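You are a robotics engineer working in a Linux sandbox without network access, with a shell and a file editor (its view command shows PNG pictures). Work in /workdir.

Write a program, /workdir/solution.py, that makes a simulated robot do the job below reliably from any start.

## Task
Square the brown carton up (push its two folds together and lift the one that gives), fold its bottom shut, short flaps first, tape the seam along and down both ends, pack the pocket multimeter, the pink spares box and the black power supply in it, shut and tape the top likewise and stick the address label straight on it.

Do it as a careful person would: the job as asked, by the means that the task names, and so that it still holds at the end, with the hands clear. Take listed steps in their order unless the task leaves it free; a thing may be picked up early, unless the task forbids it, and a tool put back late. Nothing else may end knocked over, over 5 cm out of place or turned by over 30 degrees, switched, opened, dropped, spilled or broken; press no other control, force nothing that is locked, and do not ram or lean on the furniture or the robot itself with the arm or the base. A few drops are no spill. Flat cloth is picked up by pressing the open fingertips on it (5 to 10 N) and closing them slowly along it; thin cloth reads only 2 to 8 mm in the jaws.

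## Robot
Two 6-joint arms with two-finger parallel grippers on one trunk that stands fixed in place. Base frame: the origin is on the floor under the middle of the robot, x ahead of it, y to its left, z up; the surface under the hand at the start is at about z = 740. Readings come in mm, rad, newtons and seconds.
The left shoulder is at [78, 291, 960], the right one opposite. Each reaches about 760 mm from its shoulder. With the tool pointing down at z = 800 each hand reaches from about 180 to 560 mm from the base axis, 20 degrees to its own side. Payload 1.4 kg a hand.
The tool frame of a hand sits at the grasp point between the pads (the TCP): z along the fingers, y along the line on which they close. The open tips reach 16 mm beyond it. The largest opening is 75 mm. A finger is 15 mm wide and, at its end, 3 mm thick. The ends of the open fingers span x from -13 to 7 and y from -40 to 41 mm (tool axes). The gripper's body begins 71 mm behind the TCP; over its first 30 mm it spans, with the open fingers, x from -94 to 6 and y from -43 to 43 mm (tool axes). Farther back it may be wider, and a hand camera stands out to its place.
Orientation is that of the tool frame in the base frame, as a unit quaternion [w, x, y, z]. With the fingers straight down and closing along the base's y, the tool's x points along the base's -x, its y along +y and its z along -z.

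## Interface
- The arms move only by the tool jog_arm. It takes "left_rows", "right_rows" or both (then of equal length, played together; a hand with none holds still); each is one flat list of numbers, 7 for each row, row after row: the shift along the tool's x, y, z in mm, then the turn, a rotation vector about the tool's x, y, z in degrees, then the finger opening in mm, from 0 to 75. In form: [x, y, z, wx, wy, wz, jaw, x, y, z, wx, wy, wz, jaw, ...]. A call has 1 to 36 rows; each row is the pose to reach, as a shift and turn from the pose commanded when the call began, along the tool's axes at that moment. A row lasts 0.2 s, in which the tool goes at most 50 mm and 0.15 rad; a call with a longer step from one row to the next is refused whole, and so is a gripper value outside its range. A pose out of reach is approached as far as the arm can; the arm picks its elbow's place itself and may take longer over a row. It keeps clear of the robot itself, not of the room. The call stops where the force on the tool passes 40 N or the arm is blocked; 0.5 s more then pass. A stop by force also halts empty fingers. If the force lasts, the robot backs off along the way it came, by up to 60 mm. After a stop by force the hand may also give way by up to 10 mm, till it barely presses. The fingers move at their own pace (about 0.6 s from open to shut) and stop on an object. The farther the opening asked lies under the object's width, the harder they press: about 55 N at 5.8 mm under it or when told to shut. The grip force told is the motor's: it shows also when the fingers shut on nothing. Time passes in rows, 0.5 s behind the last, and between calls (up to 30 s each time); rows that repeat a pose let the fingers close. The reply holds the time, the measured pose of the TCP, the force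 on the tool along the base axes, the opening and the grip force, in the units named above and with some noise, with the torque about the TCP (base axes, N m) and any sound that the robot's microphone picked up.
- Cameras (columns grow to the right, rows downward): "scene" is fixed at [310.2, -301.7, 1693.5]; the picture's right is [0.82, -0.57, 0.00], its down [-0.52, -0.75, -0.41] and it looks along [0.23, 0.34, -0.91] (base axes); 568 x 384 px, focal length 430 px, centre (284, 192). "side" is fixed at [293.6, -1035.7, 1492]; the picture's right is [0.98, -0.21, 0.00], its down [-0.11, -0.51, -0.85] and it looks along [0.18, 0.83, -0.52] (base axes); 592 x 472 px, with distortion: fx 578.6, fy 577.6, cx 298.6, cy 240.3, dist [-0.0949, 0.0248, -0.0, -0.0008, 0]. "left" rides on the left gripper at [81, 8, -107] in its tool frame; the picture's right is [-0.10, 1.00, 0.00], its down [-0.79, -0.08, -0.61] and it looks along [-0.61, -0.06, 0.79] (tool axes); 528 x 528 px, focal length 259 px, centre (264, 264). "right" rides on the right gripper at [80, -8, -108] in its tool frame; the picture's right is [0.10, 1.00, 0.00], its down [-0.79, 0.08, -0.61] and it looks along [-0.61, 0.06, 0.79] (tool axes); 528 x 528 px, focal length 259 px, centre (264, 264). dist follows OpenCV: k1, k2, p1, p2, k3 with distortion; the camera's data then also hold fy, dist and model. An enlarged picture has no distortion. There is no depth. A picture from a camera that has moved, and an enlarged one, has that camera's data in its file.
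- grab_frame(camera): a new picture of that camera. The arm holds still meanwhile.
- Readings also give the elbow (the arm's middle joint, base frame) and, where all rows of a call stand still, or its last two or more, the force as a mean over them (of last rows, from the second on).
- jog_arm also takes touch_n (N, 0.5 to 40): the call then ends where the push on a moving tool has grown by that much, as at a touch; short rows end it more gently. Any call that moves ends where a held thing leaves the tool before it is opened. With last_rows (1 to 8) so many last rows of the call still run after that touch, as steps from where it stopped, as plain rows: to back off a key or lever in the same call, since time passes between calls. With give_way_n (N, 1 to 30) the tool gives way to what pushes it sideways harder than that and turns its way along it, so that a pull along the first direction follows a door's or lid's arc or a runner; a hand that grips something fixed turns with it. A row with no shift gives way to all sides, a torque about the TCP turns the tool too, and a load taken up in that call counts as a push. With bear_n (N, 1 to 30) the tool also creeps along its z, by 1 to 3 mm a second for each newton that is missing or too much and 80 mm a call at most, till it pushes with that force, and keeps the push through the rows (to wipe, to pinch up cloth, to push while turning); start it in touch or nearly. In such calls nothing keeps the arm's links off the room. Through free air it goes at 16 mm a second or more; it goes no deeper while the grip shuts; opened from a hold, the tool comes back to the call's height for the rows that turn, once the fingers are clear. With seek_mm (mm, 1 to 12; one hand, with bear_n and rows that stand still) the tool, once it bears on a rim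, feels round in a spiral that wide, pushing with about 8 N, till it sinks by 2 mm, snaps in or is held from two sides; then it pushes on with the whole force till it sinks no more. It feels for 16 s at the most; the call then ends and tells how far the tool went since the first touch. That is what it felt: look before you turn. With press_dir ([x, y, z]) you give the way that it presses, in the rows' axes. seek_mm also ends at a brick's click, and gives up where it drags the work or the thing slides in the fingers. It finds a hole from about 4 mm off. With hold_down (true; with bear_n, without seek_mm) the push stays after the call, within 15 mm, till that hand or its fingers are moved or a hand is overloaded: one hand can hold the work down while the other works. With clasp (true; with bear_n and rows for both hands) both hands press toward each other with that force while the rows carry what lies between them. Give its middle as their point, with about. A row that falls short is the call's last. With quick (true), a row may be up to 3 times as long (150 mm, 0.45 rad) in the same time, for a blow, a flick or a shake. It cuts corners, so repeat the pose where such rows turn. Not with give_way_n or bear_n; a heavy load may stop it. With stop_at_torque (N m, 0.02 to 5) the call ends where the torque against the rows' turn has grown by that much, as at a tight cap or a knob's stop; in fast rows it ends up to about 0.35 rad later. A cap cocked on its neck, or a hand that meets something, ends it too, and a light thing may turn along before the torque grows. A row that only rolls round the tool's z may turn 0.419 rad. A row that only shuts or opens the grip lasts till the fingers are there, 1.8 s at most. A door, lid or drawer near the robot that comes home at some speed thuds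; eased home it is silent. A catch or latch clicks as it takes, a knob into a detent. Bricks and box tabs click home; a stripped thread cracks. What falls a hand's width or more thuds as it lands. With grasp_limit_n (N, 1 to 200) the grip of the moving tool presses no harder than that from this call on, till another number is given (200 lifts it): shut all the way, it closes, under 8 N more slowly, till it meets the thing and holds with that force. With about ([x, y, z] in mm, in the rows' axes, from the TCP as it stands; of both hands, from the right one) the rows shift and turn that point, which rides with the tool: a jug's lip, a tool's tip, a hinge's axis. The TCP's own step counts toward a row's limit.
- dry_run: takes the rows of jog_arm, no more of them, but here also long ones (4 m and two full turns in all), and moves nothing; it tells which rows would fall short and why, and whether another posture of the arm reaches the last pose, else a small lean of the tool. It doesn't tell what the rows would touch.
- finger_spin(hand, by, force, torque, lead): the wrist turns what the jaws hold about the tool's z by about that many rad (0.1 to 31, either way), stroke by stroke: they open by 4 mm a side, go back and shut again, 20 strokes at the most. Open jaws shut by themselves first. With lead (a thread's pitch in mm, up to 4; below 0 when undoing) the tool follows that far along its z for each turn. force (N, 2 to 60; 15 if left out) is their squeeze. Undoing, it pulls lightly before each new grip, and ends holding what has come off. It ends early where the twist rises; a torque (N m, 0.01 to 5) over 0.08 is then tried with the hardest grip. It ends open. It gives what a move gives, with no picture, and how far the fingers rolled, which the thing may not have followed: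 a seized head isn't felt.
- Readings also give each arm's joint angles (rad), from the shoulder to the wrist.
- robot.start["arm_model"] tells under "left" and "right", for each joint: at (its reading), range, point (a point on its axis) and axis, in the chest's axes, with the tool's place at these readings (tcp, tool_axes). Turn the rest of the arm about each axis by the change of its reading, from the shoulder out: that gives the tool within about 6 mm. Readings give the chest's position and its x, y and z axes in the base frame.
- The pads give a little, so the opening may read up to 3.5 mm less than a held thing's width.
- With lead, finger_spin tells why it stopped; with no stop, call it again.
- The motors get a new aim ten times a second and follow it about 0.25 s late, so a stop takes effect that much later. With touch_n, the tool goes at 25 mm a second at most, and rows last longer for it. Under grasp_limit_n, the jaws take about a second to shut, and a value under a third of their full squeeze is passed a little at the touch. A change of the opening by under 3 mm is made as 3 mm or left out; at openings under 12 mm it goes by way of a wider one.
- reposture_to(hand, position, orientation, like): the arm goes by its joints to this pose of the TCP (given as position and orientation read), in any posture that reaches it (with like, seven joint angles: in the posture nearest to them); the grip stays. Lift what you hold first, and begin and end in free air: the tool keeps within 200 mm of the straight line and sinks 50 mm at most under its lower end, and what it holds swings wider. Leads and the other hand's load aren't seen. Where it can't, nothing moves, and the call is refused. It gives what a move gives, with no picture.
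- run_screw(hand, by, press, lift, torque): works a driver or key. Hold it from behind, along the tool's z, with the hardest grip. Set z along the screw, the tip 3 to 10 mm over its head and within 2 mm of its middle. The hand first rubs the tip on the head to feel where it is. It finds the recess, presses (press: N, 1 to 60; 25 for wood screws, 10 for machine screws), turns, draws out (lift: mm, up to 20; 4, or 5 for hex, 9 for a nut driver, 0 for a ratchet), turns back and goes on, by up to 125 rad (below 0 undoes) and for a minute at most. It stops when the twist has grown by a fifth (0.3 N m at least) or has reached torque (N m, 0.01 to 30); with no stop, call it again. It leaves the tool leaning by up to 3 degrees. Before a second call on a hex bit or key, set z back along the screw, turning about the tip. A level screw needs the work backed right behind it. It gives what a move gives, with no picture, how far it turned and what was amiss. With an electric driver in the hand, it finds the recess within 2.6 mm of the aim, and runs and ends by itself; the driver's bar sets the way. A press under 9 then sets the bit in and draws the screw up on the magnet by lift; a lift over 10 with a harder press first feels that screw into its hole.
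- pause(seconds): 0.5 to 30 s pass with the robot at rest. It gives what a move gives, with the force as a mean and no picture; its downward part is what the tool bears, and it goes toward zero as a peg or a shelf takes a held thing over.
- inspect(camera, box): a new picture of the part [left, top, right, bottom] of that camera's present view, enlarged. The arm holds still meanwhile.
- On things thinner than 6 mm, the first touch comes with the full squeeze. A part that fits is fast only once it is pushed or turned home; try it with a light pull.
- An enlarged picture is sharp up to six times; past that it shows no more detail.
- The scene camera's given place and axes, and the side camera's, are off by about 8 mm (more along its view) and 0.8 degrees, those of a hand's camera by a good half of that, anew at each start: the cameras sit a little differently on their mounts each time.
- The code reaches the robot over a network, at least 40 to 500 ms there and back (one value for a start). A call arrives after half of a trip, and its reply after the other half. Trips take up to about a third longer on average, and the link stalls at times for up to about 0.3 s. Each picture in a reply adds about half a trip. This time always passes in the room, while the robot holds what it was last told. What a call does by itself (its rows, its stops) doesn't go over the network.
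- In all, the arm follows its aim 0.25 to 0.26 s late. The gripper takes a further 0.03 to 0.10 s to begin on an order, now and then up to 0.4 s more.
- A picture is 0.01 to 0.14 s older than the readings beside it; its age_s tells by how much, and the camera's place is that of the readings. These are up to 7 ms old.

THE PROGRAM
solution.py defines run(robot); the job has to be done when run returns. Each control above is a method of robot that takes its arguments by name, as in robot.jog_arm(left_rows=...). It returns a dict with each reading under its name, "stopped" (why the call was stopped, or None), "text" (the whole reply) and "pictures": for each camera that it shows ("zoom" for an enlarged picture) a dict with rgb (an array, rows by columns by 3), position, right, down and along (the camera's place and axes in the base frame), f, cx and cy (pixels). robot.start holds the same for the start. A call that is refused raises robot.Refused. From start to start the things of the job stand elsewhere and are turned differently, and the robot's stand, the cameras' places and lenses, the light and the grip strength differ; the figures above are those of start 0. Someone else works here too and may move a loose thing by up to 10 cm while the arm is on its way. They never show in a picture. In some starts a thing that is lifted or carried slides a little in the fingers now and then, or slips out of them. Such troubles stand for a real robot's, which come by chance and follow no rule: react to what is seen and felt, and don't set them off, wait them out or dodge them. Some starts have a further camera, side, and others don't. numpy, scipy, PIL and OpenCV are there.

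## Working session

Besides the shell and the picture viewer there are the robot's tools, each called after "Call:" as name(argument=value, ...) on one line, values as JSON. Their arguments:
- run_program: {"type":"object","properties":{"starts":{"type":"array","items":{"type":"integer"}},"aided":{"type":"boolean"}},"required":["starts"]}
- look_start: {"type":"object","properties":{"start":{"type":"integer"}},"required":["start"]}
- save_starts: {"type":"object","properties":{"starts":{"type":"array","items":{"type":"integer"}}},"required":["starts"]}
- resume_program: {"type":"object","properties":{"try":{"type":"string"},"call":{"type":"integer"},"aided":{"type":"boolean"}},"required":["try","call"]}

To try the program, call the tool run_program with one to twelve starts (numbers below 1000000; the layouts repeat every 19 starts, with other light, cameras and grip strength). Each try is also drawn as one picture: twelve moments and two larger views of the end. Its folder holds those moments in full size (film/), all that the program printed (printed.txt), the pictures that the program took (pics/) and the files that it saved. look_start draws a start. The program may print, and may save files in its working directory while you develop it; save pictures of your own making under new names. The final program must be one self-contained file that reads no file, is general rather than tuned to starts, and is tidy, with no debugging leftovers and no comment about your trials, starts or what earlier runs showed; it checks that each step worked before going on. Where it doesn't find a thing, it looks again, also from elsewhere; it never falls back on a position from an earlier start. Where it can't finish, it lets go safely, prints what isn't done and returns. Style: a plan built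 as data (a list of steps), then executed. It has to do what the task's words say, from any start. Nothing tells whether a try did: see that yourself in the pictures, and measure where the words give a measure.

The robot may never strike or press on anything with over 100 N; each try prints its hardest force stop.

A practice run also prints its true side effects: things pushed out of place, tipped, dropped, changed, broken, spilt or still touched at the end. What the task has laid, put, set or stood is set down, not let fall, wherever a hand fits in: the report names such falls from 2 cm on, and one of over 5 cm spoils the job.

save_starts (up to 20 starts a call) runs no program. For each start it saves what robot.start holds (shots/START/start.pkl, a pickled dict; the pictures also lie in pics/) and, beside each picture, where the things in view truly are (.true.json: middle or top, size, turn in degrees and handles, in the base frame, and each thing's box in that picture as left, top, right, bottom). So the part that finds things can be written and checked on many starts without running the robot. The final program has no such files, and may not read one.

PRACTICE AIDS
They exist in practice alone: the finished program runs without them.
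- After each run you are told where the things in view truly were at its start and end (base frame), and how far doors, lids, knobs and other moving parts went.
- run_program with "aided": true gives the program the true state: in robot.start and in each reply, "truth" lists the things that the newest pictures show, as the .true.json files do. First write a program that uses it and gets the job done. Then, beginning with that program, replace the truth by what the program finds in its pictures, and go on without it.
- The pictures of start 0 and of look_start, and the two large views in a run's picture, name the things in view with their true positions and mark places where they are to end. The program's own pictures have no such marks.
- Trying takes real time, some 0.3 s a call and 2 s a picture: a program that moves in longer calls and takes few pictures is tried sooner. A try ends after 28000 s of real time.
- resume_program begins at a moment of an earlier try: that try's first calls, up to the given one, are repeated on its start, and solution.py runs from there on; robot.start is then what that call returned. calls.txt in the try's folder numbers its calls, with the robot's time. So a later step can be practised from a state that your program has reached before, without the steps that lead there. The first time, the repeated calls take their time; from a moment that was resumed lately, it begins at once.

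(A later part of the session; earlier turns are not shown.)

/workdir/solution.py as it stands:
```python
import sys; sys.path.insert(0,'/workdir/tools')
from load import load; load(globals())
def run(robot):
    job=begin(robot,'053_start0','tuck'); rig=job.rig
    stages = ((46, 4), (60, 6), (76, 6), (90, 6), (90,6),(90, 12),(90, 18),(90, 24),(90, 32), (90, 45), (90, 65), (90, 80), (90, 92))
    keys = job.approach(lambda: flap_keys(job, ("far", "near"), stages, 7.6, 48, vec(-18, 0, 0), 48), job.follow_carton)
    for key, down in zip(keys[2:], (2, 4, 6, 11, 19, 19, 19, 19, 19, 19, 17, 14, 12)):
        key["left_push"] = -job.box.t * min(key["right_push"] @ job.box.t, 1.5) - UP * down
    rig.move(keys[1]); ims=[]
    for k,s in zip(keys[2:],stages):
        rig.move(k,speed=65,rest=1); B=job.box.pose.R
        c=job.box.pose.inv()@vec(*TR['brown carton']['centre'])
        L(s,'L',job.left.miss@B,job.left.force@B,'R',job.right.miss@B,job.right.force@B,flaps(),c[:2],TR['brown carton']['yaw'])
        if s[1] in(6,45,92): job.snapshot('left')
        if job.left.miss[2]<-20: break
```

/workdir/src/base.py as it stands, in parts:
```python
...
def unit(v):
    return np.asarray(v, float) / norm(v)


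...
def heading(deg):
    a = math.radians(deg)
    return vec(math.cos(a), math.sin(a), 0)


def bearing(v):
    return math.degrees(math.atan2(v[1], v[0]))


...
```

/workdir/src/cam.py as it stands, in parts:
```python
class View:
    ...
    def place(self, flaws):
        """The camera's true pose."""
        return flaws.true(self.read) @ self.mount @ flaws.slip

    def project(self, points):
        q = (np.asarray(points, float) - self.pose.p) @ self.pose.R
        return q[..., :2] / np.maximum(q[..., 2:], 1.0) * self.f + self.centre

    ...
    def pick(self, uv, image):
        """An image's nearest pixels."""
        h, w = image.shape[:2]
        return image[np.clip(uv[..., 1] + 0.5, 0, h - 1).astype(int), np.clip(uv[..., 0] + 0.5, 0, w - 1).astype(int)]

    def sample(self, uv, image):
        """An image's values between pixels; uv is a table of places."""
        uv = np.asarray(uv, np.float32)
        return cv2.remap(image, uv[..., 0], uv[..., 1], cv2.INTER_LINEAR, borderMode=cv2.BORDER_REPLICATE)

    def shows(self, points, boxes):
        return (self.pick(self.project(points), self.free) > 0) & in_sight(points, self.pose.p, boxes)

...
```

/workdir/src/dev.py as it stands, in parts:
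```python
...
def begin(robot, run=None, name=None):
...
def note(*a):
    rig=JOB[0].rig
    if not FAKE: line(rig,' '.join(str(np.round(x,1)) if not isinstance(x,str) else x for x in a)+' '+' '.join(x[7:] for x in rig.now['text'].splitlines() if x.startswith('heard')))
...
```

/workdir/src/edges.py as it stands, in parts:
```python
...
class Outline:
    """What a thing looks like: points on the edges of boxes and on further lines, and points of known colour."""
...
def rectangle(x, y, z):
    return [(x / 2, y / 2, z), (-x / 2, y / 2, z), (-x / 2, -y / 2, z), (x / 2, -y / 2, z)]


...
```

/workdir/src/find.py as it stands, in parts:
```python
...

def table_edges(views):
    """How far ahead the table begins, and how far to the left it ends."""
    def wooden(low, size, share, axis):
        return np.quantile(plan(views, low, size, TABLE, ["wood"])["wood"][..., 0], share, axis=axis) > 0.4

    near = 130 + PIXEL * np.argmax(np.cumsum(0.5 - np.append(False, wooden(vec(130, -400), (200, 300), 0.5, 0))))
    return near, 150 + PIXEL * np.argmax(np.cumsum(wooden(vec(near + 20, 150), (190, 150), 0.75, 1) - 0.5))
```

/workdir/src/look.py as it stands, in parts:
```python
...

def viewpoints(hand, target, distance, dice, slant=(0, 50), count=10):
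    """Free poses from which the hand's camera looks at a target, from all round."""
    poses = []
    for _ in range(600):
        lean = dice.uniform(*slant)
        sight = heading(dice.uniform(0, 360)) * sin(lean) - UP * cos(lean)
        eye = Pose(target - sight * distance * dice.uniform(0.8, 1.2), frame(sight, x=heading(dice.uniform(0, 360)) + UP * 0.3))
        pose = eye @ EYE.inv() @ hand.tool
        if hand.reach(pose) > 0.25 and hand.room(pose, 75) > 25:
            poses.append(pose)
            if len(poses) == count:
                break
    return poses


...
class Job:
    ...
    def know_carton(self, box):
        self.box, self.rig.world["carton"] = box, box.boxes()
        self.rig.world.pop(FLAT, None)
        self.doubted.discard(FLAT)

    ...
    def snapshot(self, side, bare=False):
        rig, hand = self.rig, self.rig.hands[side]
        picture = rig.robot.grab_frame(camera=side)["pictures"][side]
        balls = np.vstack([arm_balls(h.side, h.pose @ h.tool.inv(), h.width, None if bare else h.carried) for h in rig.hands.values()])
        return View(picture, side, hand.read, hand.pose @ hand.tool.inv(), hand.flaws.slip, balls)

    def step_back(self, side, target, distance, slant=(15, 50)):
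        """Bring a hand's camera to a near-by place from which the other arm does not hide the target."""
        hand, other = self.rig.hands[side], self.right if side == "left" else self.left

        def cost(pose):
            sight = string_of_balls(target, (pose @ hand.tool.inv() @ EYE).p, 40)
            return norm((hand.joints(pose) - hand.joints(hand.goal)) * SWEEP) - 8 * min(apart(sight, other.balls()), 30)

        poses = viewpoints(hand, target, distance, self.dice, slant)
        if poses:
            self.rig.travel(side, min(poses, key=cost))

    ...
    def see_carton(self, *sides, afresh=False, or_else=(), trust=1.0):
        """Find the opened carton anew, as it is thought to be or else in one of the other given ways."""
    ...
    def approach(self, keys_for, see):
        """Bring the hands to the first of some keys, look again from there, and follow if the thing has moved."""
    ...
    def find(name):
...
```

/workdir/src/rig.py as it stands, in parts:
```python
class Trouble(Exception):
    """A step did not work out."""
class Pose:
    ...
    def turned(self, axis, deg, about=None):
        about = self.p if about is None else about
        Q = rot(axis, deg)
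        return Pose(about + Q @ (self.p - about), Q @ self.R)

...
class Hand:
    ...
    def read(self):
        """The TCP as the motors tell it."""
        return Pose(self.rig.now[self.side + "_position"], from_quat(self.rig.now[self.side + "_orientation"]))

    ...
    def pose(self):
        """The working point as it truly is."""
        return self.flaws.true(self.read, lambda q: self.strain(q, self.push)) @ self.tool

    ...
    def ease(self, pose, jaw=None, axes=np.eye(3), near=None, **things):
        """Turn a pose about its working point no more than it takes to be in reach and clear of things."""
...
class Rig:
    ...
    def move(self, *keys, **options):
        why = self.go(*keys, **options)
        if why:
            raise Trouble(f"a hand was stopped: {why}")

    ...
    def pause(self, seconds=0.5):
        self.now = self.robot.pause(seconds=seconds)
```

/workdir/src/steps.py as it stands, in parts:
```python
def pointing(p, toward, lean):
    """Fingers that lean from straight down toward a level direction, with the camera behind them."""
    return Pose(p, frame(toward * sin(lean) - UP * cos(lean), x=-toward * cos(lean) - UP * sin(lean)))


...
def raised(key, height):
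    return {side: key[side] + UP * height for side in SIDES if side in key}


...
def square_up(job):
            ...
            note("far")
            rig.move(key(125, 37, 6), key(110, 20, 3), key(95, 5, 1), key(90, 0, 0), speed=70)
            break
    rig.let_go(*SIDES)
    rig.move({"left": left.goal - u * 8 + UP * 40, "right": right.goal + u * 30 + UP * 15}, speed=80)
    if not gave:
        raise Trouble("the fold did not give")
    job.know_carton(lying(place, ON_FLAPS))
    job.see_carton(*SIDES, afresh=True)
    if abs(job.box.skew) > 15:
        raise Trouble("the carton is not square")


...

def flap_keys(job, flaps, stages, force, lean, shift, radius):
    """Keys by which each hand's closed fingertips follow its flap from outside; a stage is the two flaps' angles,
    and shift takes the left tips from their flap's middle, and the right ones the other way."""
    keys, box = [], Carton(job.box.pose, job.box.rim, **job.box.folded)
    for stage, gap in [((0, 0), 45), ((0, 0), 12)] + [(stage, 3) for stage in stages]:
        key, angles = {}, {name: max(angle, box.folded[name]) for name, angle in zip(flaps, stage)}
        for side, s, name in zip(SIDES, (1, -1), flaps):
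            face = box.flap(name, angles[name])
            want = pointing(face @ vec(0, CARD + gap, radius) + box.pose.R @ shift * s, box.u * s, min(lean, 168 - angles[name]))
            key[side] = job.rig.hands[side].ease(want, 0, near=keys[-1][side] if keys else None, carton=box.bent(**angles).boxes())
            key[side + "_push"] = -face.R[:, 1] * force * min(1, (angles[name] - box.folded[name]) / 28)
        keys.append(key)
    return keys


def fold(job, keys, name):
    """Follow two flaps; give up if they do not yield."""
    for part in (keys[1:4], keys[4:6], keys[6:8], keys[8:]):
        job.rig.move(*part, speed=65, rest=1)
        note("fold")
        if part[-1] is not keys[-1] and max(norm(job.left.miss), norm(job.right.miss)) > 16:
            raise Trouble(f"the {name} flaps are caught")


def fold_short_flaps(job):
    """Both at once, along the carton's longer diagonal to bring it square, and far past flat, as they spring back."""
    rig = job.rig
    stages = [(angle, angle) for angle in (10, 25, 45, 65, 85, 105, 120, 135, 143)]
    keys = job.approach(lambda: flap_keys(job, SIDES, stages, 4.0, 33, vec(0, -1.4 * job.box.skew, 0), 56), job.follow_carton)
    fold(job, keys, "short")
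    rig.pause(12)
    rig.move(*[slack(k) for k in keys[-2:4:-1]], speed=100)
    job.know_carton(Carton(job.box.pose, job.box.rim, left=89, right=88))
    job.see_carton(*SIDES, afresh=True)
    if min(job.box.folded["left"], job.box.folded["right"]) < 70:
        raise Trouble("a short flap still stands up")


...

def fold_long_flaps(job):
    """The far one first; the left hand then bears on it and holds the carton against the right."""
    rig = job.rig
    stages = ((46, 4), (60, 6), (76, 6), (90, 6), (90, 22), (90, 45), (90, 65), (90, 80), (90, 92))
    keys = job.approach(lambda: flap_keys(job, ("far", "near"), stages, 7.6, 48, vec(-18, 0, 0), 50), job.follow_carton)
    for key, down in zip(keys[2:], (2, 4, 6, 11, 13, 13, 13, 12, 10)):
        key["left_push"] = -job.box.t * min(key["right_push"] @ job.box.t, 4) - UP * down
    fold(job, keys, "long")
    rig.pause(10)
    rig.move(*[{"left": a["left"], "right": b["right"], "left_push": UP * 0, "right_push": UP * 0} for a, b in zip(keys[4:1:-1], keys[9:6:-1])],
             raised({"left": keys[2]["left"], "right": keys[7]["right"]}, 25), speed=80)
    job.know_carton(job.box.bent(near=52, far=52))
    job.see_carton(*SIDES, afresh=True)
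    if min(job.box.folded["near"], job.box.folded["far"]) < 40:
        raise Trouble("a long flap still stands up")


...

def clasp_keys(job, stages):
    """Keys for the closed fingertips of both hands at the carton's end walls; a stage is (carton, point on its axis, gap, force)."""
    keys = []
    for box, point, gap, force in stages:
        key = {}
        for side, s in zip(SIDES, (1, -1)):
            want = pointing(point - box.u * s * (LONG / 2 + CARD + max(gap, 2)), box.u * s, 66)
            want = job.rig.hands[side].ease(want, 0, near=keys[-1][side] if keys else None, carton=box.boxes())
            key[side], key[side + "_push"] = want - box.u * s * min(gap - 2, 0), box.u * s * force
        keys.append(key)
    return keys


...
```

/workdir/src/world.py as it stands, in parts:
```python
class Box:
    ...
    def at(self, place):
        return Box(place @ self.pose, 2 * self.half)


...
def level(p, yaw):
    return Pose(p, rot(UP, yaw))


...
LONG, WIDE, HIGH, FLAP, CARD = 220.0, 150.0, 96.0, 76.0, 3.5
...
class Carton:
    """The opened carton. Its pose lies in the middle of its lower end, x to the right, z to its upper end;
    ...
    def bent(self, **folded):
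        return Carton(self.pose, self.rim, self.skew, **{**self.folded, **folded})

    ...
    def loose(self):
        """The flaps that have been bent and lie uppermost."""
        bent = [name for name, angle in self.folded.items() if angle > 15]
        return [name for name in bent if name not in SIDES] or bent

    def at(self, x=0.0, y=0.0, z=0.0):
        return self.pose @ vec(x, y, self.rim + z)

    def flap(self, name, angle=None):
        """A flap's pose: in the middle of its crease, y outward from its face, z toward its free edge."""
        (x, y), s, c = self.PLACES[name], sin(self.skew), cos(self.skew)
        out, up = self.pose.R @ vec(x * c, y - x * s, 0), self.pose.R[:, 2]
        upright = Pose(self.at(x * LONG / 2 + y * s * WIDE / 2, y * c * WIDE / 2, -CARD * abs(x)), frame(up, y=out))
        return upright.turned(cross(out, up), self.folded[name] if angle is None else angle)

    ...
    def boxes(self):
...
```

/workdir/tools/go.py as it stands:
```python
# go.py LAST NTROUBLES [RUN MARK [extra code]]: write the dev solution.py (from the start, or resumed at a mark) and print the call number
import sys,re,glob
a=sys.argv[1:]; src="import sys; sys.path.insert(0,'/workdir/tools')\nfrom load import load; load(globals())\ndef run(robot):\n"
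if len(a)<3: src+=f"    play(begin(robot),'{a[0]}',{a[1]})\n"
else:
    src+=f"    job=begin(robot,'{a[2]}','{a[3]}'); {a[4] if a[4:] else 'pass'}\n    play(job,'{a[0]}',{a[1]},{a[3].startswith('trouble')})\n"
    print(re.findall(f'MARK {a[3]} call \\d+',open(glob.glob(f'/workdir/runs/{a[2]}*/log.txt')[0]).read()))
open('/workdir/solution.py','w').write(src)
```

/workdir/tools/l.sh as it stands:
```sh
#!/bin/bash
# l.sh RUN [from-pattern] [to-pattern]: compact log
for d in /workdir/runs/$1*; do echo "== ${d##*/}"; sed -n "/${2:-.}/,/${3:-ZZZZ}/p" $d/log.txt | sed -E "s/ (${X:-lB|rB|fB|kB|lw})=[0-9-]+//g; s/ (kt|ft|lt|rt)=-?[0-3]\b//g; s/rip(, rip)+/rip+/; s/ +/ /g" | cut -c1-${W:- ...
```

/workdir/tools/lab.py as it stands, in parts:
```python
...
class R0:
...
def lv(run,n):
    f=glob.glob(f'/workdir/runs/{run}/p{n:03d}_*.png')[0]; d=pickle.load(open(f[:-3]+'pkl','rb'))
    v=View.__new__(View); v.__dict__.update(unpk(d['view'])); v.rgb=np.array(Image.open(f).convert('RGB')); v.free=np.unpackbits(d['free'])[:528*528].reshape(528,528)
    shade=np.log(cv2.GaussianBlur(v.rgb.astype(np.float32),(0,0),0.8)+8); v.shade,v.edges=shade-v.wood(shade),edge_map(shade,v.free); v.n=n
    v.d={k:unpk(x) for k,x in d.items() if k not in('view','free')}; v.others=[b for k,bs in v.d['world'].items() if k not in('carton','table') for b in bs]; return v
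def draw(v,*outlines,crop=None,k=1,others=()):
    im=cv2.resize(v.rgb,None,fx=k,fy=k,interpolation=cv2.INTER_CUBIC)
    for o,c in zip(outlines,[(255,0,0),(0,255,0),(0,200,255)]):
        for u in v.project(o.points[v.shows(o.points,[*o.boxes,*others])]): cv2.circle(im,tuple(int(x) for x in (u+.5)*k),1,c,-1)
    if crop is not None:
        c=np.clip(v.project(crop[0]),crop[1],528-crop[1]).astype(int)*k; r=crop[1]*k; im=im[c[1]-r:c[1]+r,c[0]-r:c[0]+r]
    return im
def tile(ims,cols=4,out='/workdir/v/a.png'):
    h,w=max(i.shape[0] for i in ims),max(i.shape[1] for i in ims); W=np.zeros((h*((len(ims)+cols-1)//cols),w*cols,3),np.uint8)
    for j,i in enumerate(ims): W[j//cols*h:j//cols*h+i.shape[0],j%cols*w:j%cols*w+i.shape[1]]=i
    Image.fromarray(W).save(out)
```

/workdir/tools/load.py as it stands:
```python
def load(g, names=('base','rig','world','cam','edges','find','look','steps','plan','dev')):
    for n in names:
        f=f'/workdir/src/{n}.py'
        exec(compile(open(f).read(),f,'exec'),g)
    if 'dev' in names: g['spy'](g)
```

View /workdir/v/a.png

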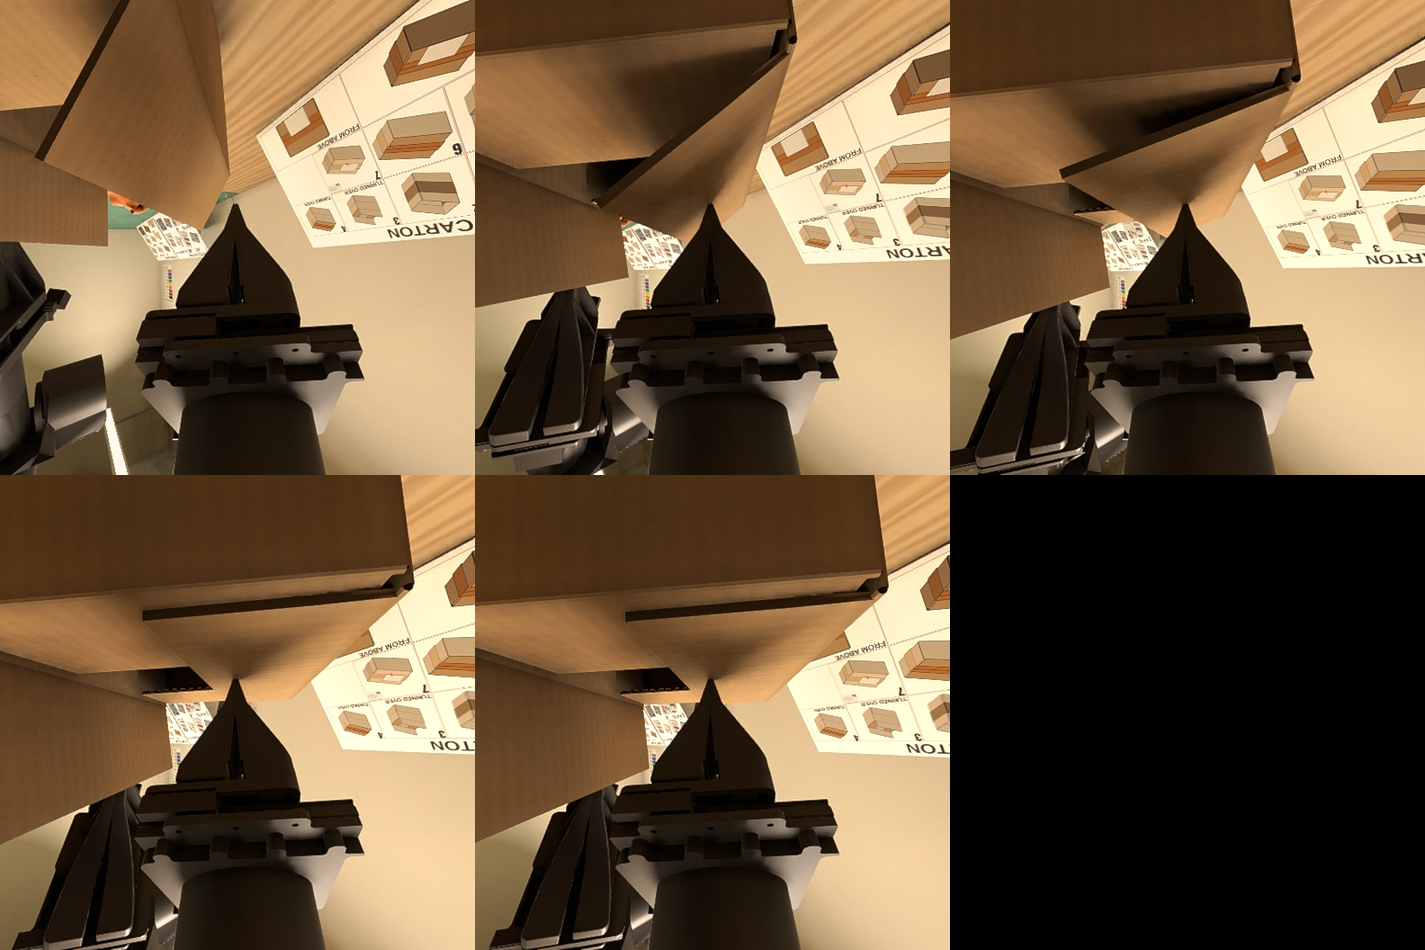

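```bash
cd /workdir && python3 - <<'E'
s=open('src/steps.py').read()
a=s.index("def flap_keys("); b=s.index("def fold(job")
s=s[:a]+'''# How a hand pushes a flap: the place on it (along and off its crease), the force, the hand's lean and tilt, and its opening.
Push = collections.namedtuple("Push", "flap along radius force lean tilt jaw", defaults=(0, 0))


def flap_keys(job, pushes, stages):
    """Keys by which the fingertips of both hands follow their flaps from outside; a stage is the two flaps' angles."""
    keys, box = [], job.box
    for stage, gap in [((0, 0), 45), ((0, 0), 12)] + [(stage, 3) for stage in stages]:
        key, angles = {}, {push.flap: max(angle, box.folded[push.flap]) for push, angle in zip(pushes, stage)}
        for side, s, push in zip(SIDES, (1, -1), pushes):
            angle = angles[push.flap]
            face = box.flap(push.flap, angle)
            want = pointing(face @ vec(push.along, CARD + gap, push.radius), box.u * s, min(push.lean, 168 - angle)).turned(box.u, push.tilt)
            key[side] = job.rig.hands[side].ease(want, push.jaw, near=keys[-1][side] if keys else None, carton=box.bent(**angles).boxes())
            key[side + "_push"] = -face.R[:, 1] * push.force * min(1, (angle - box.folded[push.flap]) / 28)
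            key[side + "_jaw"] = push.jaw
        keys.append(key)
    return keys


'''+s[b:]
s=s.replace("keys = job.approach(lambda: flap_keys(job, SIDES, stages, 4.0, 33, vec(0, -1.4 * job.box.skew, 0), 56), job.follow_carton)",
 "keys = job.approach(lambda: flap_keys(job, [Push(name, -1.4 * job.box.skew, 56, 4.0, 33) for name in SIDES], stages), job.follow_carton)")
a=s.index("def fold_long_flaps("); b=s.index("    job.know_carton(job.box.bent(near=52")
s=s[:a]+'''def fold_long_flaps(job):
    """One finger of the left hand lays the far flap flat; the other then backs the far wall while the right hand folds the near flap."""
    rig, far, near = job.rig, Push("far", -14, 44, 7.6, 48, -22, 62), Push("near", -14, 52, 7.6, 48)
    stages = ((46, 4), (60, 6), (76, 6), (90, 6), (90, 22), (90, 45), (90, 65), (90, 80), (90, 92))
    job.left.use(TIP + vec(0, -far.jaw / 2, 0))
    keys = job.approach(lambda: flap_keys(job, (far, near), stages), job.follow_carton)
    t = job.box.t
    for key in keys[5:]:
        key["left"], key["left_push"] = key["left"] - t * 10 * (key is not keys[5]), -t * (key["right_push"] @ t) - UP * 11
    fold(job, keys, "long")
    rig.pause(10)
    rig.move(*[{"left": a["left"], "right": b["right"], "left_push": UP * 0, "right_push": UP * 0} for a, b in zip(keys[4:1:-1], keys[9:6:-1])],
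             raised({"left": keys[2]["left"], "right": keys[7]["right"]}, 25), speed=80)
    job.left.use(TIP)
'''+s[b:]
open('src/steps.py','w').write(s)
E
cat > /tmp/w/a.py <<'E'
exec(open('/workdir/tools/lab.py').read())
b=Carton(level((415,-165,740),-50),ON_FLAPS)
for n in b.PLACES: print(n,b.pose.R.T@b.flap(n).R[:,0])
E
python3 /tmp/w/a.py
python3 tools/go.py back 1; timeout 300 python3 tools/fake.py 0 4
```

```text
left [-0.  1.  0.]
right [ 0. -1.  0.]
near [-1. -0.  0.]
far [1. 0. 0.]
0 969s cpu32 [ 410. -170.] 
4 1022s cpu38 [ 405. -170.]  
     stand_up:313 l hits stand 0 (157, -113, 899, 15) 
     fold:353 l hits address label -3 (468, -47, 815, 2)
```

```bash
cd /workdir && python3 tools/go.py back 1 053_start0 tuck
```

```text
['MARK tuck call 154']
```

Call:
resume_program(try="053_start0", call=154, aided=true)

```text
start 0: the program ran to its end; ended at 598 s after 66 calls; force stops 0; side effects: none; picture: runs/056_start0/film.png
truly, at the start (base frame, mm): pocket multimeter middle [516.0, 271.0, 754.0], turned -132.0 degrees; brown carton inside top [474.0, -66.0, 818.0], turned -89.0 degrees; pink spares box middle [389.0, 198.0, 754.0], turned 136.0 degrees; black power supply middle [501.0, 120.0, 755.0], turned 1.0 degrees; address label middle [629.0, 182.0, 815.0], turned -87.0 degrees; brown carton front bottom flap middle [430.0, -67.0, 742.0], turned to 0.0 degrees (shut 90.0, open 0.0); brown carton left bottom flap middle [433.0, -32.0, 748.0], turned to 0.0 degrees (shut 90.0, open 0.0); brown carton back bottom flap middle [432.0, -217.0, 751.0], turned to 0.0 degrees (shut 90.0, open 0.0); brown carton right bottom flap middle [436.0, -252.0, 744.0], turned to -0.0 degrees (shut 90.0, open 0.0); brown carton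 left wall middle [516.0, -31.0, 748.0], turned to 2.0 degrees (shut 90.0, open 0.0); brown carton back wall middle [518.0, -216.0, 751.0], turned to 178.0 degrees (shut 90.0, open 0.0); brown carton right wall middle [519.0, -251.0, 744.0], turned to 2.0 degrees (shut 90.0, open 0.0); brown carton left top flap middle [598.0, -29.0, 748.0], turned to 0.0 degrees (shut 90.0, open 0.0); brown carton front top flap middle [602.0, -65.0, 742.0], turned to 0.0 degrees (shut 90.0, open 0.0); brown carton back top flap middle [605.0, -214.0, 751.0], turned to 0.0 degrees (shut 90.0, open 0.0); brown carton right top flap middle [601.0, -250.0, 744.0], turned to -0.0 degrees (shut 90.0, open 0.0)
truly, at the end (base frame, mm): brown carton middle [354.0, -218.0, 864.0], turned -50.0 degrees; pocket multimeter middle [516.0, 271.0, 754.0], turned -132.0 degrees; brown carton inside top [413.0, -168.0, 906.0], turned -50.0 degrees; pink spares box middle [389.0, 198.0, 754.0], turned 136.0 degrees; black power supply middle [501.0, 120.0, 755.0], turned 1.0 degrees; address label middle [629.0, 182.0, 815.0], turned -87.0 degrees; brown carton front bottom flap middle [384.0, -193.0, 912.0], turned to 90.3 degrees (shut 90.0, open 0.0); brown carton left bottom flap middle [366.0, -115.0, 907.0], turned to 91.7 degrees (shut 90.0, open 0.0); brown carton left wall middle [343.0, -85.0, 864.0], turned to 87.5 degrees (shut 90.0, open 0.0); brown carton right bottom flap middle [464.0, -226.0, 908.0], turned to 90.0 degrees (shut 90.0, open 0.0); brown carton back bottom flap middle [447.0, -148.0, 912.0], turned to 90.3 degrees (shut 90.0, open 0.0); brown carton back wall middle [476.0, -124.0, 864.0], turned to 92.5 degrees (shut 90.0, open 0.0); brown carton right wall middle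 [487.0, -256.0, 864.0], turned to 87.5 degrees (shut 90.0, open 0.0); brown carton left top flap middle [343.0, -85.0, 782.0], turned to 0.0 degrees (shut 90.0, open 0.0); brown carton front top flap middle [355.0, -217.0, 778.0], turned to 1.8 degrees (shut 90.0, open 0.0); brown carton back top flap middle [476.0, -124.0, 778.0], turned to 0.3 degrees (shut 90.0, open 0.0)
truly, parts that move: brown carton front bottom flap turns from 90 (shut) to 0 (open) degrees: 0 at the start, -1.4 to 90.4 on the way, 90.3 at the end; brown carton left bottom flap turns from 90 (shut) to 0 (open) degrees: 0 at the start, 0 to 91.8 on the way, 91.7 at the end; brown carton back bottom flap turns from 90 (shut) to 0 (open) degrees: 0 at the start, 0 to 90.4 on the way, 90.3 at the end; brown carton right bottom flap turns from 90 (shut) to 0 (open) degrees: -0 at the start, -0 to 90.7 on the way, 90 at the end; brown carton left wall turns from 90 (shut) to 0 (open) degrees: 2 at the start, 2 to 88 on the way, 87.5 at the end; brown carton back wall turns from 90 (shut) to 0 (open) degrees: 178 at the start, 91.7 to 178 on the way, 92.5 at the end; brown carton right wall turns from 90 (shut) to 0 (open) degrees: 2 at the start, 2 to 88.3 on the way, 87.5 at the end; brown carton left top flap turns from 90 (shut) to 0 (open) degrees: 0 at the start, 0 to 0 on the way, 0 at the end
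tape the bottom: the tape does not hold
```

```bash
cd /workdir && X='lw' W=170 tools/l.sh 056
```

```text
== 056_start0
 see box p1 e0.62 d0.1 moved [1.3 0.5] skew 2/2 [89 87 -1 32] kB=31 fB=-1 lB=92 rB=88 2s
fold lm-4,2,-6 F3,3,6 rm-2,-2,-1 F-4,-1,0 kB=64 fB=5 lB=92 rB=89 C 354 -220 864 -50 90
fold lm-8,4,-4 F-1,6,16 rm-2,-2,-1 F-5,-1,-2 kB=90 fB=6 lB=92 rB=90 C 354 -220 864 -50 90
fold lm-8,3,-4 F3,8,15 rm-3,-2,-3 F-8,-4,3 kB=90 fB=43 lB=92 rB=90 C 355 -219 864 -50 90
fold lm-7,4,-5 F-4,6,16 rm-5,-4,-2 F-2,-3,10 kB=90 fB=90 lB=92 rB=91 C 355 -219 864 -50 90
 see box p3 e0.60 d0.1 moved [1. 0.8] skew 2/2 [92 88 53 53] kB=53 fB=53 lB=92 rB=89 2s
MARK long call 170 t=459
 see gun p5 e0.71 c0.51 d0.1 moved [5.9 0.1] 
took tape gun 21.8 lm1,0,-1 F1,0,0 rm0,0,0 F-1,2,0 kB=53 fB=53 lB=92 rB=89 C 356 -217 864 -50 90
held 66.0 [-0.1 0.1 -0.7] -0.5 lm1,0,-1 F1,0,0 rm-1,-2,-1 F1,0,-5 kB=53 fB=53 lB=92 rB=89 C 356 -217 864 -50 90
 see box p7 e0.44 d0.2 moved [3.9 0.1] skew 3/2 [92 88 53 53] kB=53 fB=53 lB=92 rB=89 1s
held 65.7 [ 0.3 -0.9 -4.7] -3.5 lm-7,9,-8 F-3,3,22 rm1,0,1 F1,-1,-4 kB=90 fB=90 lB=92 rB=90 C 355 -217 864 -50 90
tape [133.7 0.5 -53.1] lm-7,9,-8 F-2,4,23 rm1,0,1 F2,-1,-4 kB=90 fB=90 lB=92 rB=90 C 355 -217 864 -50 90
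tape [127.9 0.9 -53.1] lm-6,9,-8 F-4,4,21 rm5,-4,1 F2,-5,-5 kB=90 fB=90 lB=92 rB=90 C 355 -217 864 -50 90
tape [127.1 -0.8 -6.4] rip lm-6,9,-8 F-4,4,22 rm3,-5,-1 F1,-2,-4 kB=90 fB=90 lB=92 rB=90 C 355 -217 864 -50 90
tape [103.9 1. 21.9] lm-6,8,-8 F-3,3,21 rm1,1,1 F2,-2,-3 kB=90 fB=90 lB=92 rB=90 C 355 -217 864 -50 90
tape [106.4 4.1 17.3] rip lm-6,8,-8 F-4,4,21 rm5,1,4 F1,-1,9 kB=90 fB=90 lB=92 rB=90 C 355 -217 864 -50 90
tape [84. 3.7 17.8] rip lm-6,8,-8 F-4,4,21 rm2,3,2 F3,-2,8 kB=90 fB=90 lB=92 rB=90 C 355 -217 864 -50 90
tape [11.5 3. 17.9] rip+ lm-6,8,-8 F-2,4,22 rm3,1,2 F4,-1,7 kB=90 fB=90 lB=92 rB=90 C 355 -217 864 -50 90
tape [-92.4 1.2 14.6] rip+ lm-4,0,0 F1,1,24 rm-1,3,-1 F1,-3,1 kB=90 fB=90 lB=92 rB=90 C 354 -218 864 -50 90
tape [-100.2 0.9 13.8] rip lm-4,0,0 F0,1,24 rm-1,2,-2 F0,-3,3 kB=90 fB=90 lB=92 rB=90 C 354 -218 864 -50 90
tape [-108.8 2.3 13.3] lm-4,-1,0 F2,1,23 rm-1,4,-2 F-1,-2,4 kB=90 fB=90 lB=92 rB=90 C 354 -218 864 -50 90
tape [-137.2 4.4 -10.2] lm-4,-1,0 F1,1,24 rm-13,22,-26 F0,0,-2 kB=90 fB=90 lB=92 rB=90 C 354 -218 864 -50 90
tape [-124.8 2.1 -7.3] rip lm-4,-1,0 F1,1,25 rm1,2,1 F-5,7,-4 kB=90 fB=90 lB=92 rB=90 C 354 -218 864 -50 90
tape [-125.1 2.4 -53.3] rip lm-4,-1,0 F0,1,24 rm1,3,1 F-4,6,-2 kB=90 fB=90 lB=92 rB=90 C 354 -218 864 -50 90
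tape [-206.9 2.7 -55.3] lm-4,-1,0 F0,1,24 rm1,3,3 F1,0,-5 kB=90 fB=90 lB=92 rB=90 C 354 -218 864 -50 90
held 66.8 [-0.1 1.1 -4.6] -2.1 lm1,0,-1 F0,0,0 rm-2,-1,-1 F2,-4,-5 kB=90 fB=90 lB=92 rB=90 C 354 -218 864 -50 90
 see gun p10 e0.70 c0.25 d0.1 UNSURE moved [2.9 0.5] 
 see gun p11 e0.68 c0.73 d0.2 moved [3. 0.5] 
 see box p12 e0.43 d0.1 moved [4. 0.4] skew 2/2 [92 88 64 91] kB=90 fB=90 lB=92 rB=90 2s
TROUBLE tape the tape does not hold
 at lm0,1,0 F0,0,1 rm0,0,0 F2,0,0 kB=90 fB=90 lB=92 rB=90 C 354 -218 864 -50 90
MARK trouble1 call 220 t=595
```

```bash
cd /workdir && cat > /tmp/w/a.py <<'E'
exec(open('/workdir/tools/lab.py').read())
ims=[]
for k in (12,13):
    v=lv('056_start0',k); box=v.d['box']
    ims+= [draw(v,crop=(box.at(0,0,-40),170),k=2),draw(v,Outline(box.bent(near=64).boxes(),step=8),crop=(box.at(0,0,-40),170),k=2)]
tile(ims,2)
E
python3 /tmp/w/a.py
```

```text
(no output)
```

View /workdir/v/a.png

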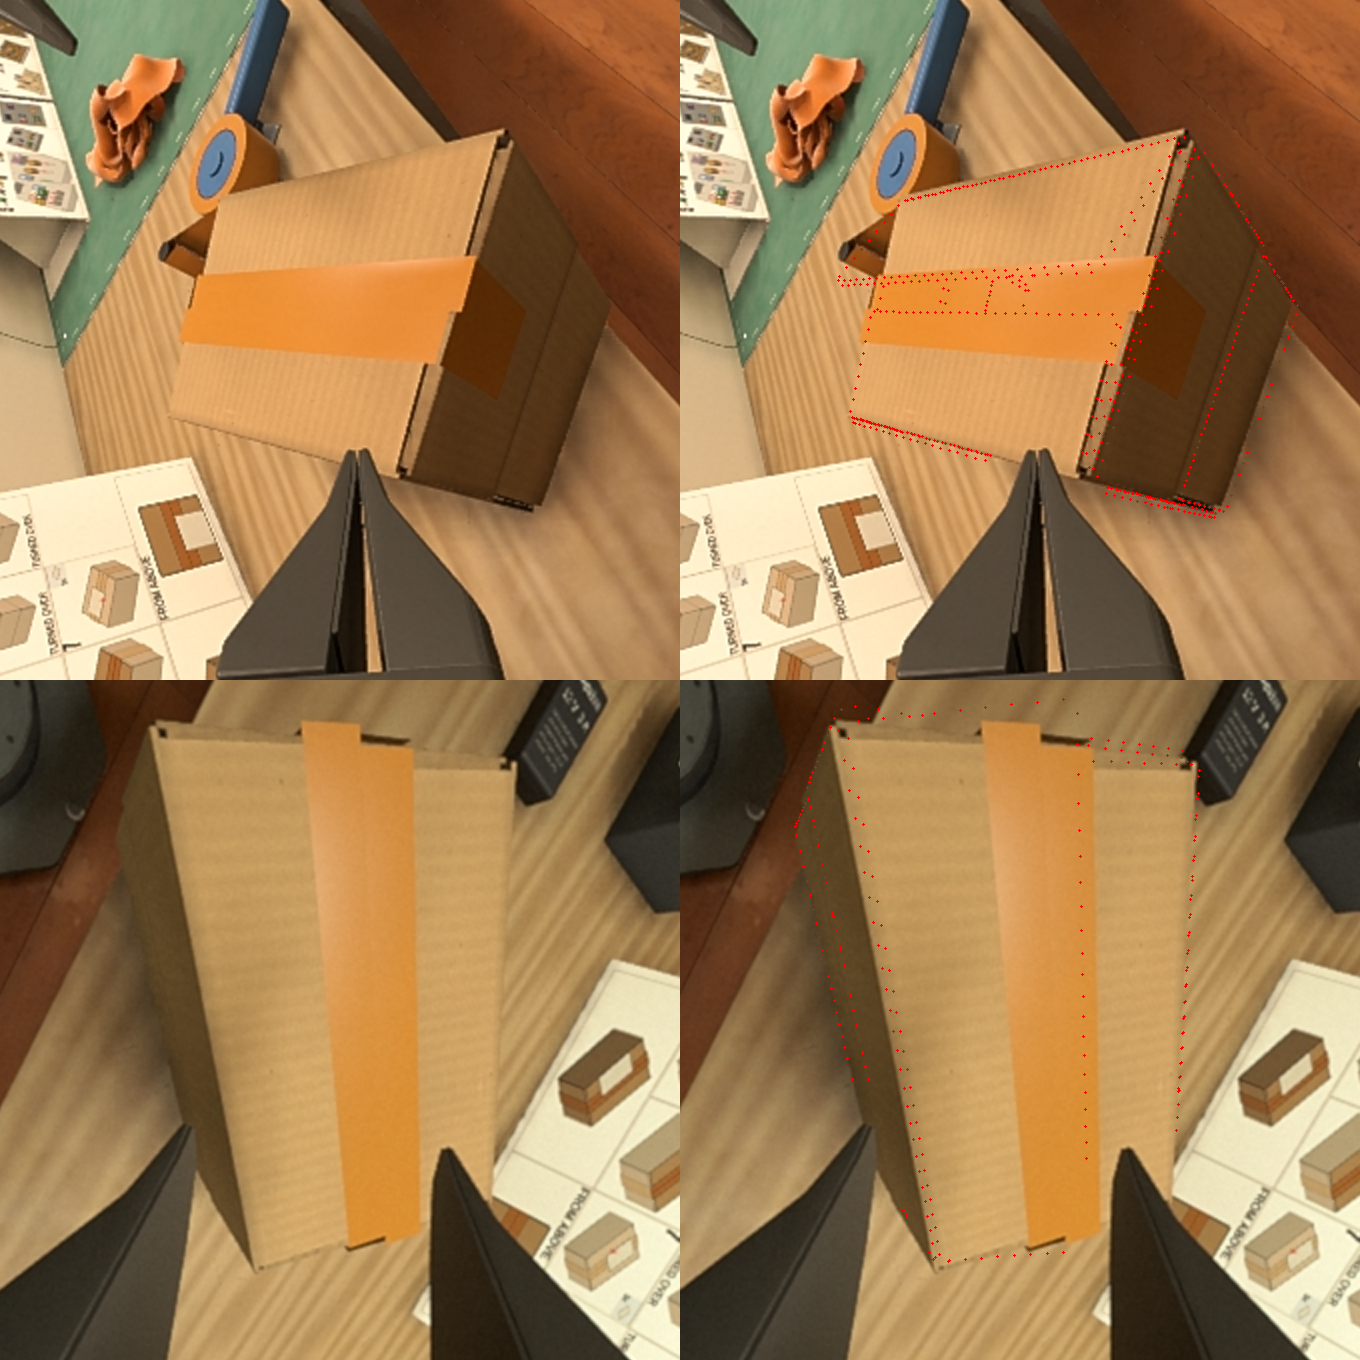

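```bash
cd /workdir && cat > /tmp/w/a.py <<'E'
exec(open('/workdir/tools/lab.py').read())
import itertools
best=[]
for run in ('053_start0','053_start7','053_start16'):
  job=begin(type('R',(),dict(start=R0.start,Refused=Exception)),run,'survey')
  for k in range(1,29):
    v=lv(run,k); v.pose=v.place(job.rig.hands[v.side].flaws); P=job.places[LEAFLET]@SHEET
    c=P@np.array([(-70,0,5),(70,0,5),(70,0,100),(-70,0,100)]); uv=v.project(c)
    if (v.pick(uv,v.free)>0).all(): best.append((cv2.contourArea(uv.astype(np.float32)),run,k,v,P))
    L_=job.places[LABEL]; uv=v.project(L_@np.array(rectangle(120,160,75)))
    if (v.pick(uv,v.free)>0).all(): best.append((-cv2.contourArea(uv.astype(np.float32)),run,k,v,L_))
best.sort(key=lambda b:-b[0]); ims=[]
for a,run,k,v,P in best[:3]:
    x,z=np.meshgrid(np.linspace(-80,80,500),np.linspace(120,-5,390)); ims.append(cv2.remap(v.rgb,*np.float32(v.project(P@np.dstack([x,x*0,z]))).transpose(2,0,1),cv2.INTER_CUBIC))
for a,run,k,v,P in best[::-1][:6]: ims.append(cv2.resize(draw(v,crop=(P@vec(0,0,50),90),k=2),(400,390)))
tile(ims,3)
E
python3 /tmp/w/a.py; grep -i -A12 label shots/0/pics/000_scene.true.json | tr -d ' \n' | cut -c1-900
```

```text
{"time_s":0.0,"things":[{"name":"pocketmultimeter","centre":[516.0,271.0,754.0],"size":[55.0,105.0,29.0],"yaw":-132.0,"tilt":0,"foot_top_z":[740.0,769.0],"box":[201,113,246,140]},{"name":"browncartoninside","top":[474.0,-66.0,818.0],"size":[208.0,138.0],"yaw":-89.0},{"name":"pinksparesbox","centre":[389.0,198.0,754.0],"size":[50.0,90.0,28.0],"yaw":136.0,"tilt":0,"foot_top_z":[740.0,768.0],"box":[177,153,209,193]},{"name":"blackpowersupply","centre":[501.0,120.0,755.0],"size":[45.0,80.0,30.0],"yaw":1.0,"tilt":0,"foot_top_z":[740.0,770.0],"box":[234,155,258,171]},{"name":"addresslabel","centre":[629.0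,182.0,815.0],"size":[76.0,114.0,0.0],"yaw":-87.0,"tilt":0,"foot_top_z":[814.0,816.0],"box":[252,94,309,140]},{"name":"browncartonfrontbottomflap","centre":[430.0,-67.0,742.0],"handles":[[399.0,-32.0,742.0]],"moves":"turns","axis":[-0.02,1.0,0.0],"pivot":[468.0,-67.0,742.0],"now":0.0,"shut_ope
```

View /workdir/v/a.png

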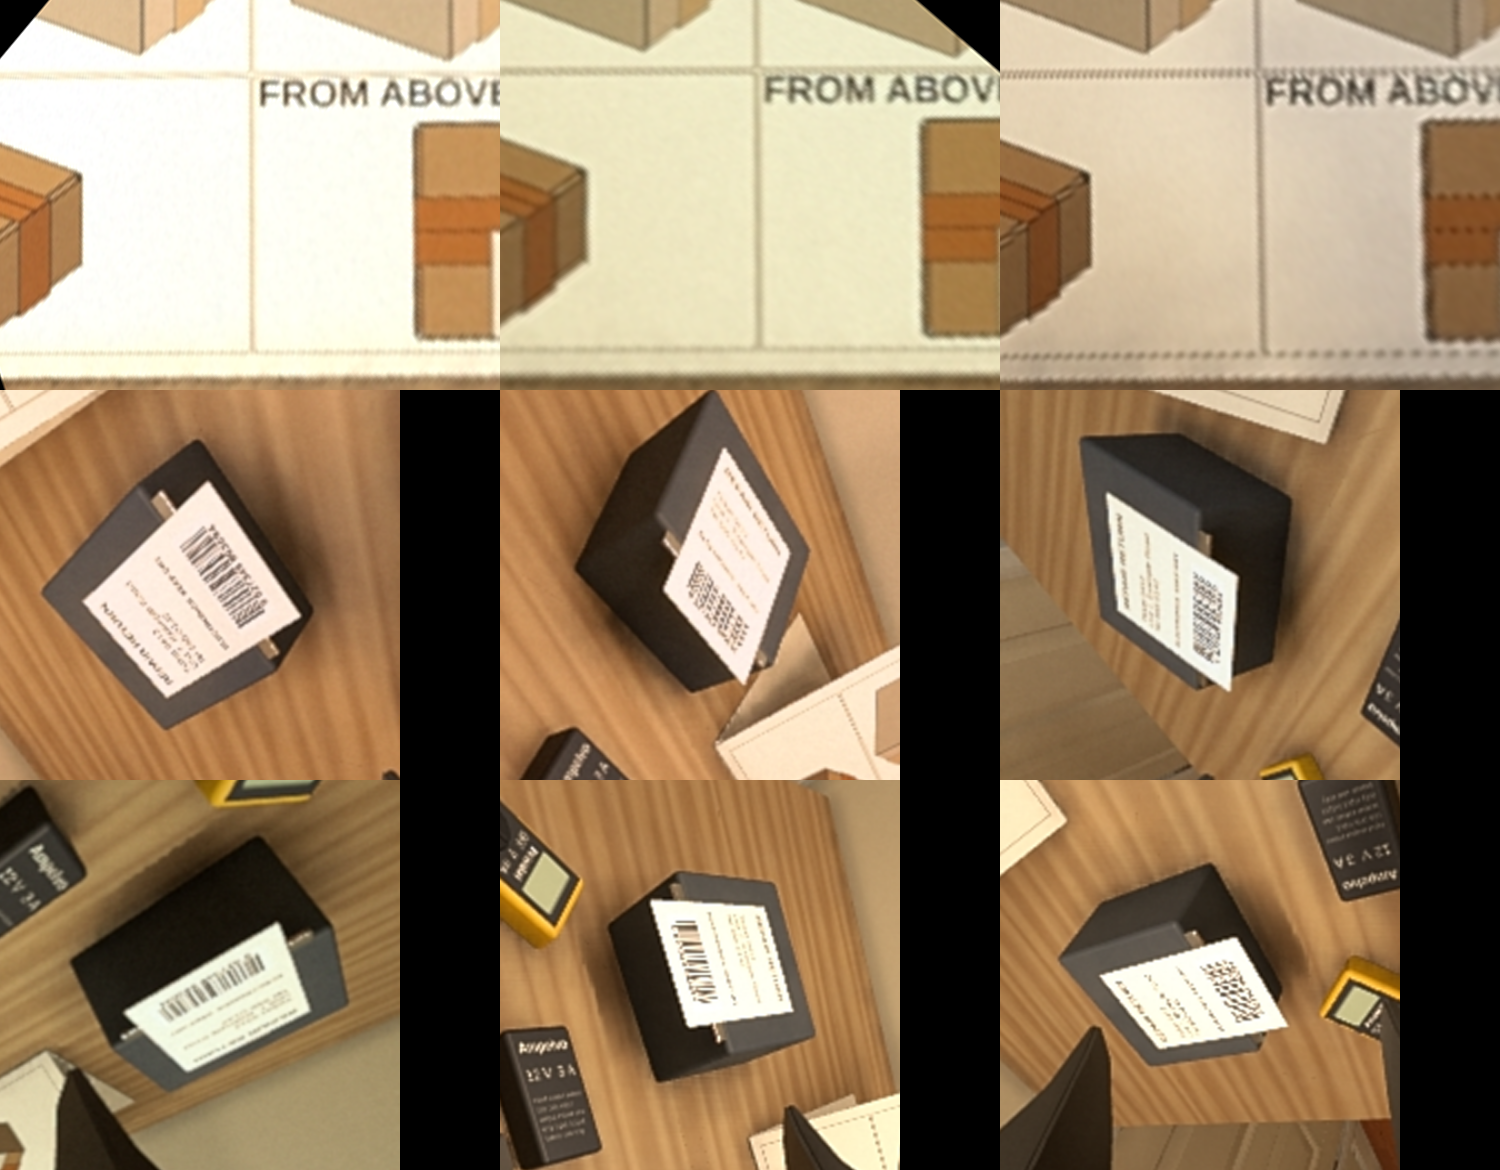

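```bash
cd /workdir && python3 - <<'E'
s=open('src/world.py').read()
s=s.replace('''        """The flaps that have been bent and lie uppermost."""
        bent = [name for name, angle in self.folded.items() if angle > 15]
        return [name for name in bent if name not in SIDES] or bent''','''        """The flaps that have been bent and lie uppermost, unless they are held flat."""
        bent = [name for name, angle in self.folded.items() if angle > 15 and self.folded["far"] < 85]
        return [name for name in bent if name not in SIDES] or bent''')
open('src/world.py','w').write(s)
s=open('src/find.py').read()
s=s.replace('''def table_edges(views):''','''def tape_shows(view, box, points, outward):
    """How much more orange these points of the seam are than the card beside them; nan where the view does not tell."""
    across = points + np.multiply.outer((-8, 8, -46, 46), box.t)[:, None]
    hue = view.sample(view.project(across), view.shade) @ (1, 0, -1)
    seen = np.all([view.shows(row, box.boxes()) for row in across], axis=0) & (unit(view.pose.p - points.mean(0)) @ outward > 0.25)
    return np.where(seen, hue[:2].min(0) - hue[2:].min(0), np.nan)


def table_edges(views):''')
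open('src/find.py','w').write(s)
s=open('src/look.py').read()
s=s.replace('''def viewpoints(hand, target, distance, dice, slant=(0, 50), count=10):
    """Free poses from which the hand's camera looks at a target, from all round."""''','''def viewpoints(hand, target, distance, dice, slant=(0, 50), toward=(0, 360), count=10):
    """Free poses from which the hand's camera looks at a target; slant and toward are ranges for the line of sight."""''')
s=s.replace("sight = heading(dice.uniform(0, 360)) * sin(lean)","sight = heading(dice.uniform(*toward)) * sin(lean)")
s=s.replace("def step_back(self, side, target, distance, slant=(15, 50)):","def step_back(self, side, target, distance, slant=(15, 50), toward=(0, 360)):")
s=s.replace("poses = viewpoints(hand, target, distance, self.dice, slant)","poses = viewpoints(hand, target, distance, self.dice, slant, toward)")
open('src/look.py','w').write(s)
s=open('src/steps.py').read()
a=s.index('''    job.see_carton(*SIDES, afresh=True)
    if min(job.box.folded["near"], job.box.folded["far"]) < 78:'''); b=s.index("def clasp_keys")
s=s[:a]+'''    check_tape(job)
    job.taped.add(job.box.rim)


def check_tape(job):
    """Each hand looks at its end of the carton: there has to be tape all along the seam and down both ends."""
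    seen = collections.defaultdict(list)
    for _ in range(3):
        for side, s in zip(SIDES, (-1, 1)):
            job.step_back(side, job.box.at(s * 80), 260, (30, 55), bearing(-s * job.box.u) + vec(-35, 35))
        job.see_carton(*SIDES)
        box = job.box
        parts = {"seam": ([box.at(x, 0, CARD) for x in range(-98, 99, 14)], UP),
                 **{side + " end": ([box.at(s * (LONG / 2 + CARD), 0, z) for z in (-14, -24, -34)], s * box.u) for side, s in zip(SIDES, (-1, 1))}}
        for view, (name, (points, outward)) in itertools.product([job.snapshot(side) for side in SIDES], parts.items()):
            seen[name].append(tape_shows(view, box, np.array(points), outward))
        best = {name: np.fmax.reduce(rows) for name, rows in seen.items()}
        note("orange", *(v * 10 for v in best.values()))
        if all(np.all(v > 0.14) for v in best.values()):
            return
    for name, v in best.items():
        if np.any(v < 0.14):
            raise Trouble(f"there is tape missing on the {name}")


'''+s[b:]
open('src/steps.py','w').write(s)
E
python3 tools/go.py back 2 056_start0 trouble1 "job.know_carton(job.box.bent(near=90,far=90)); check_tape(job); job.taped.add(ON_FLAPS)"; sed -i 's/,True)/,False)/' solution.py
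```

```text
['MARK trouble1 call 220']
```

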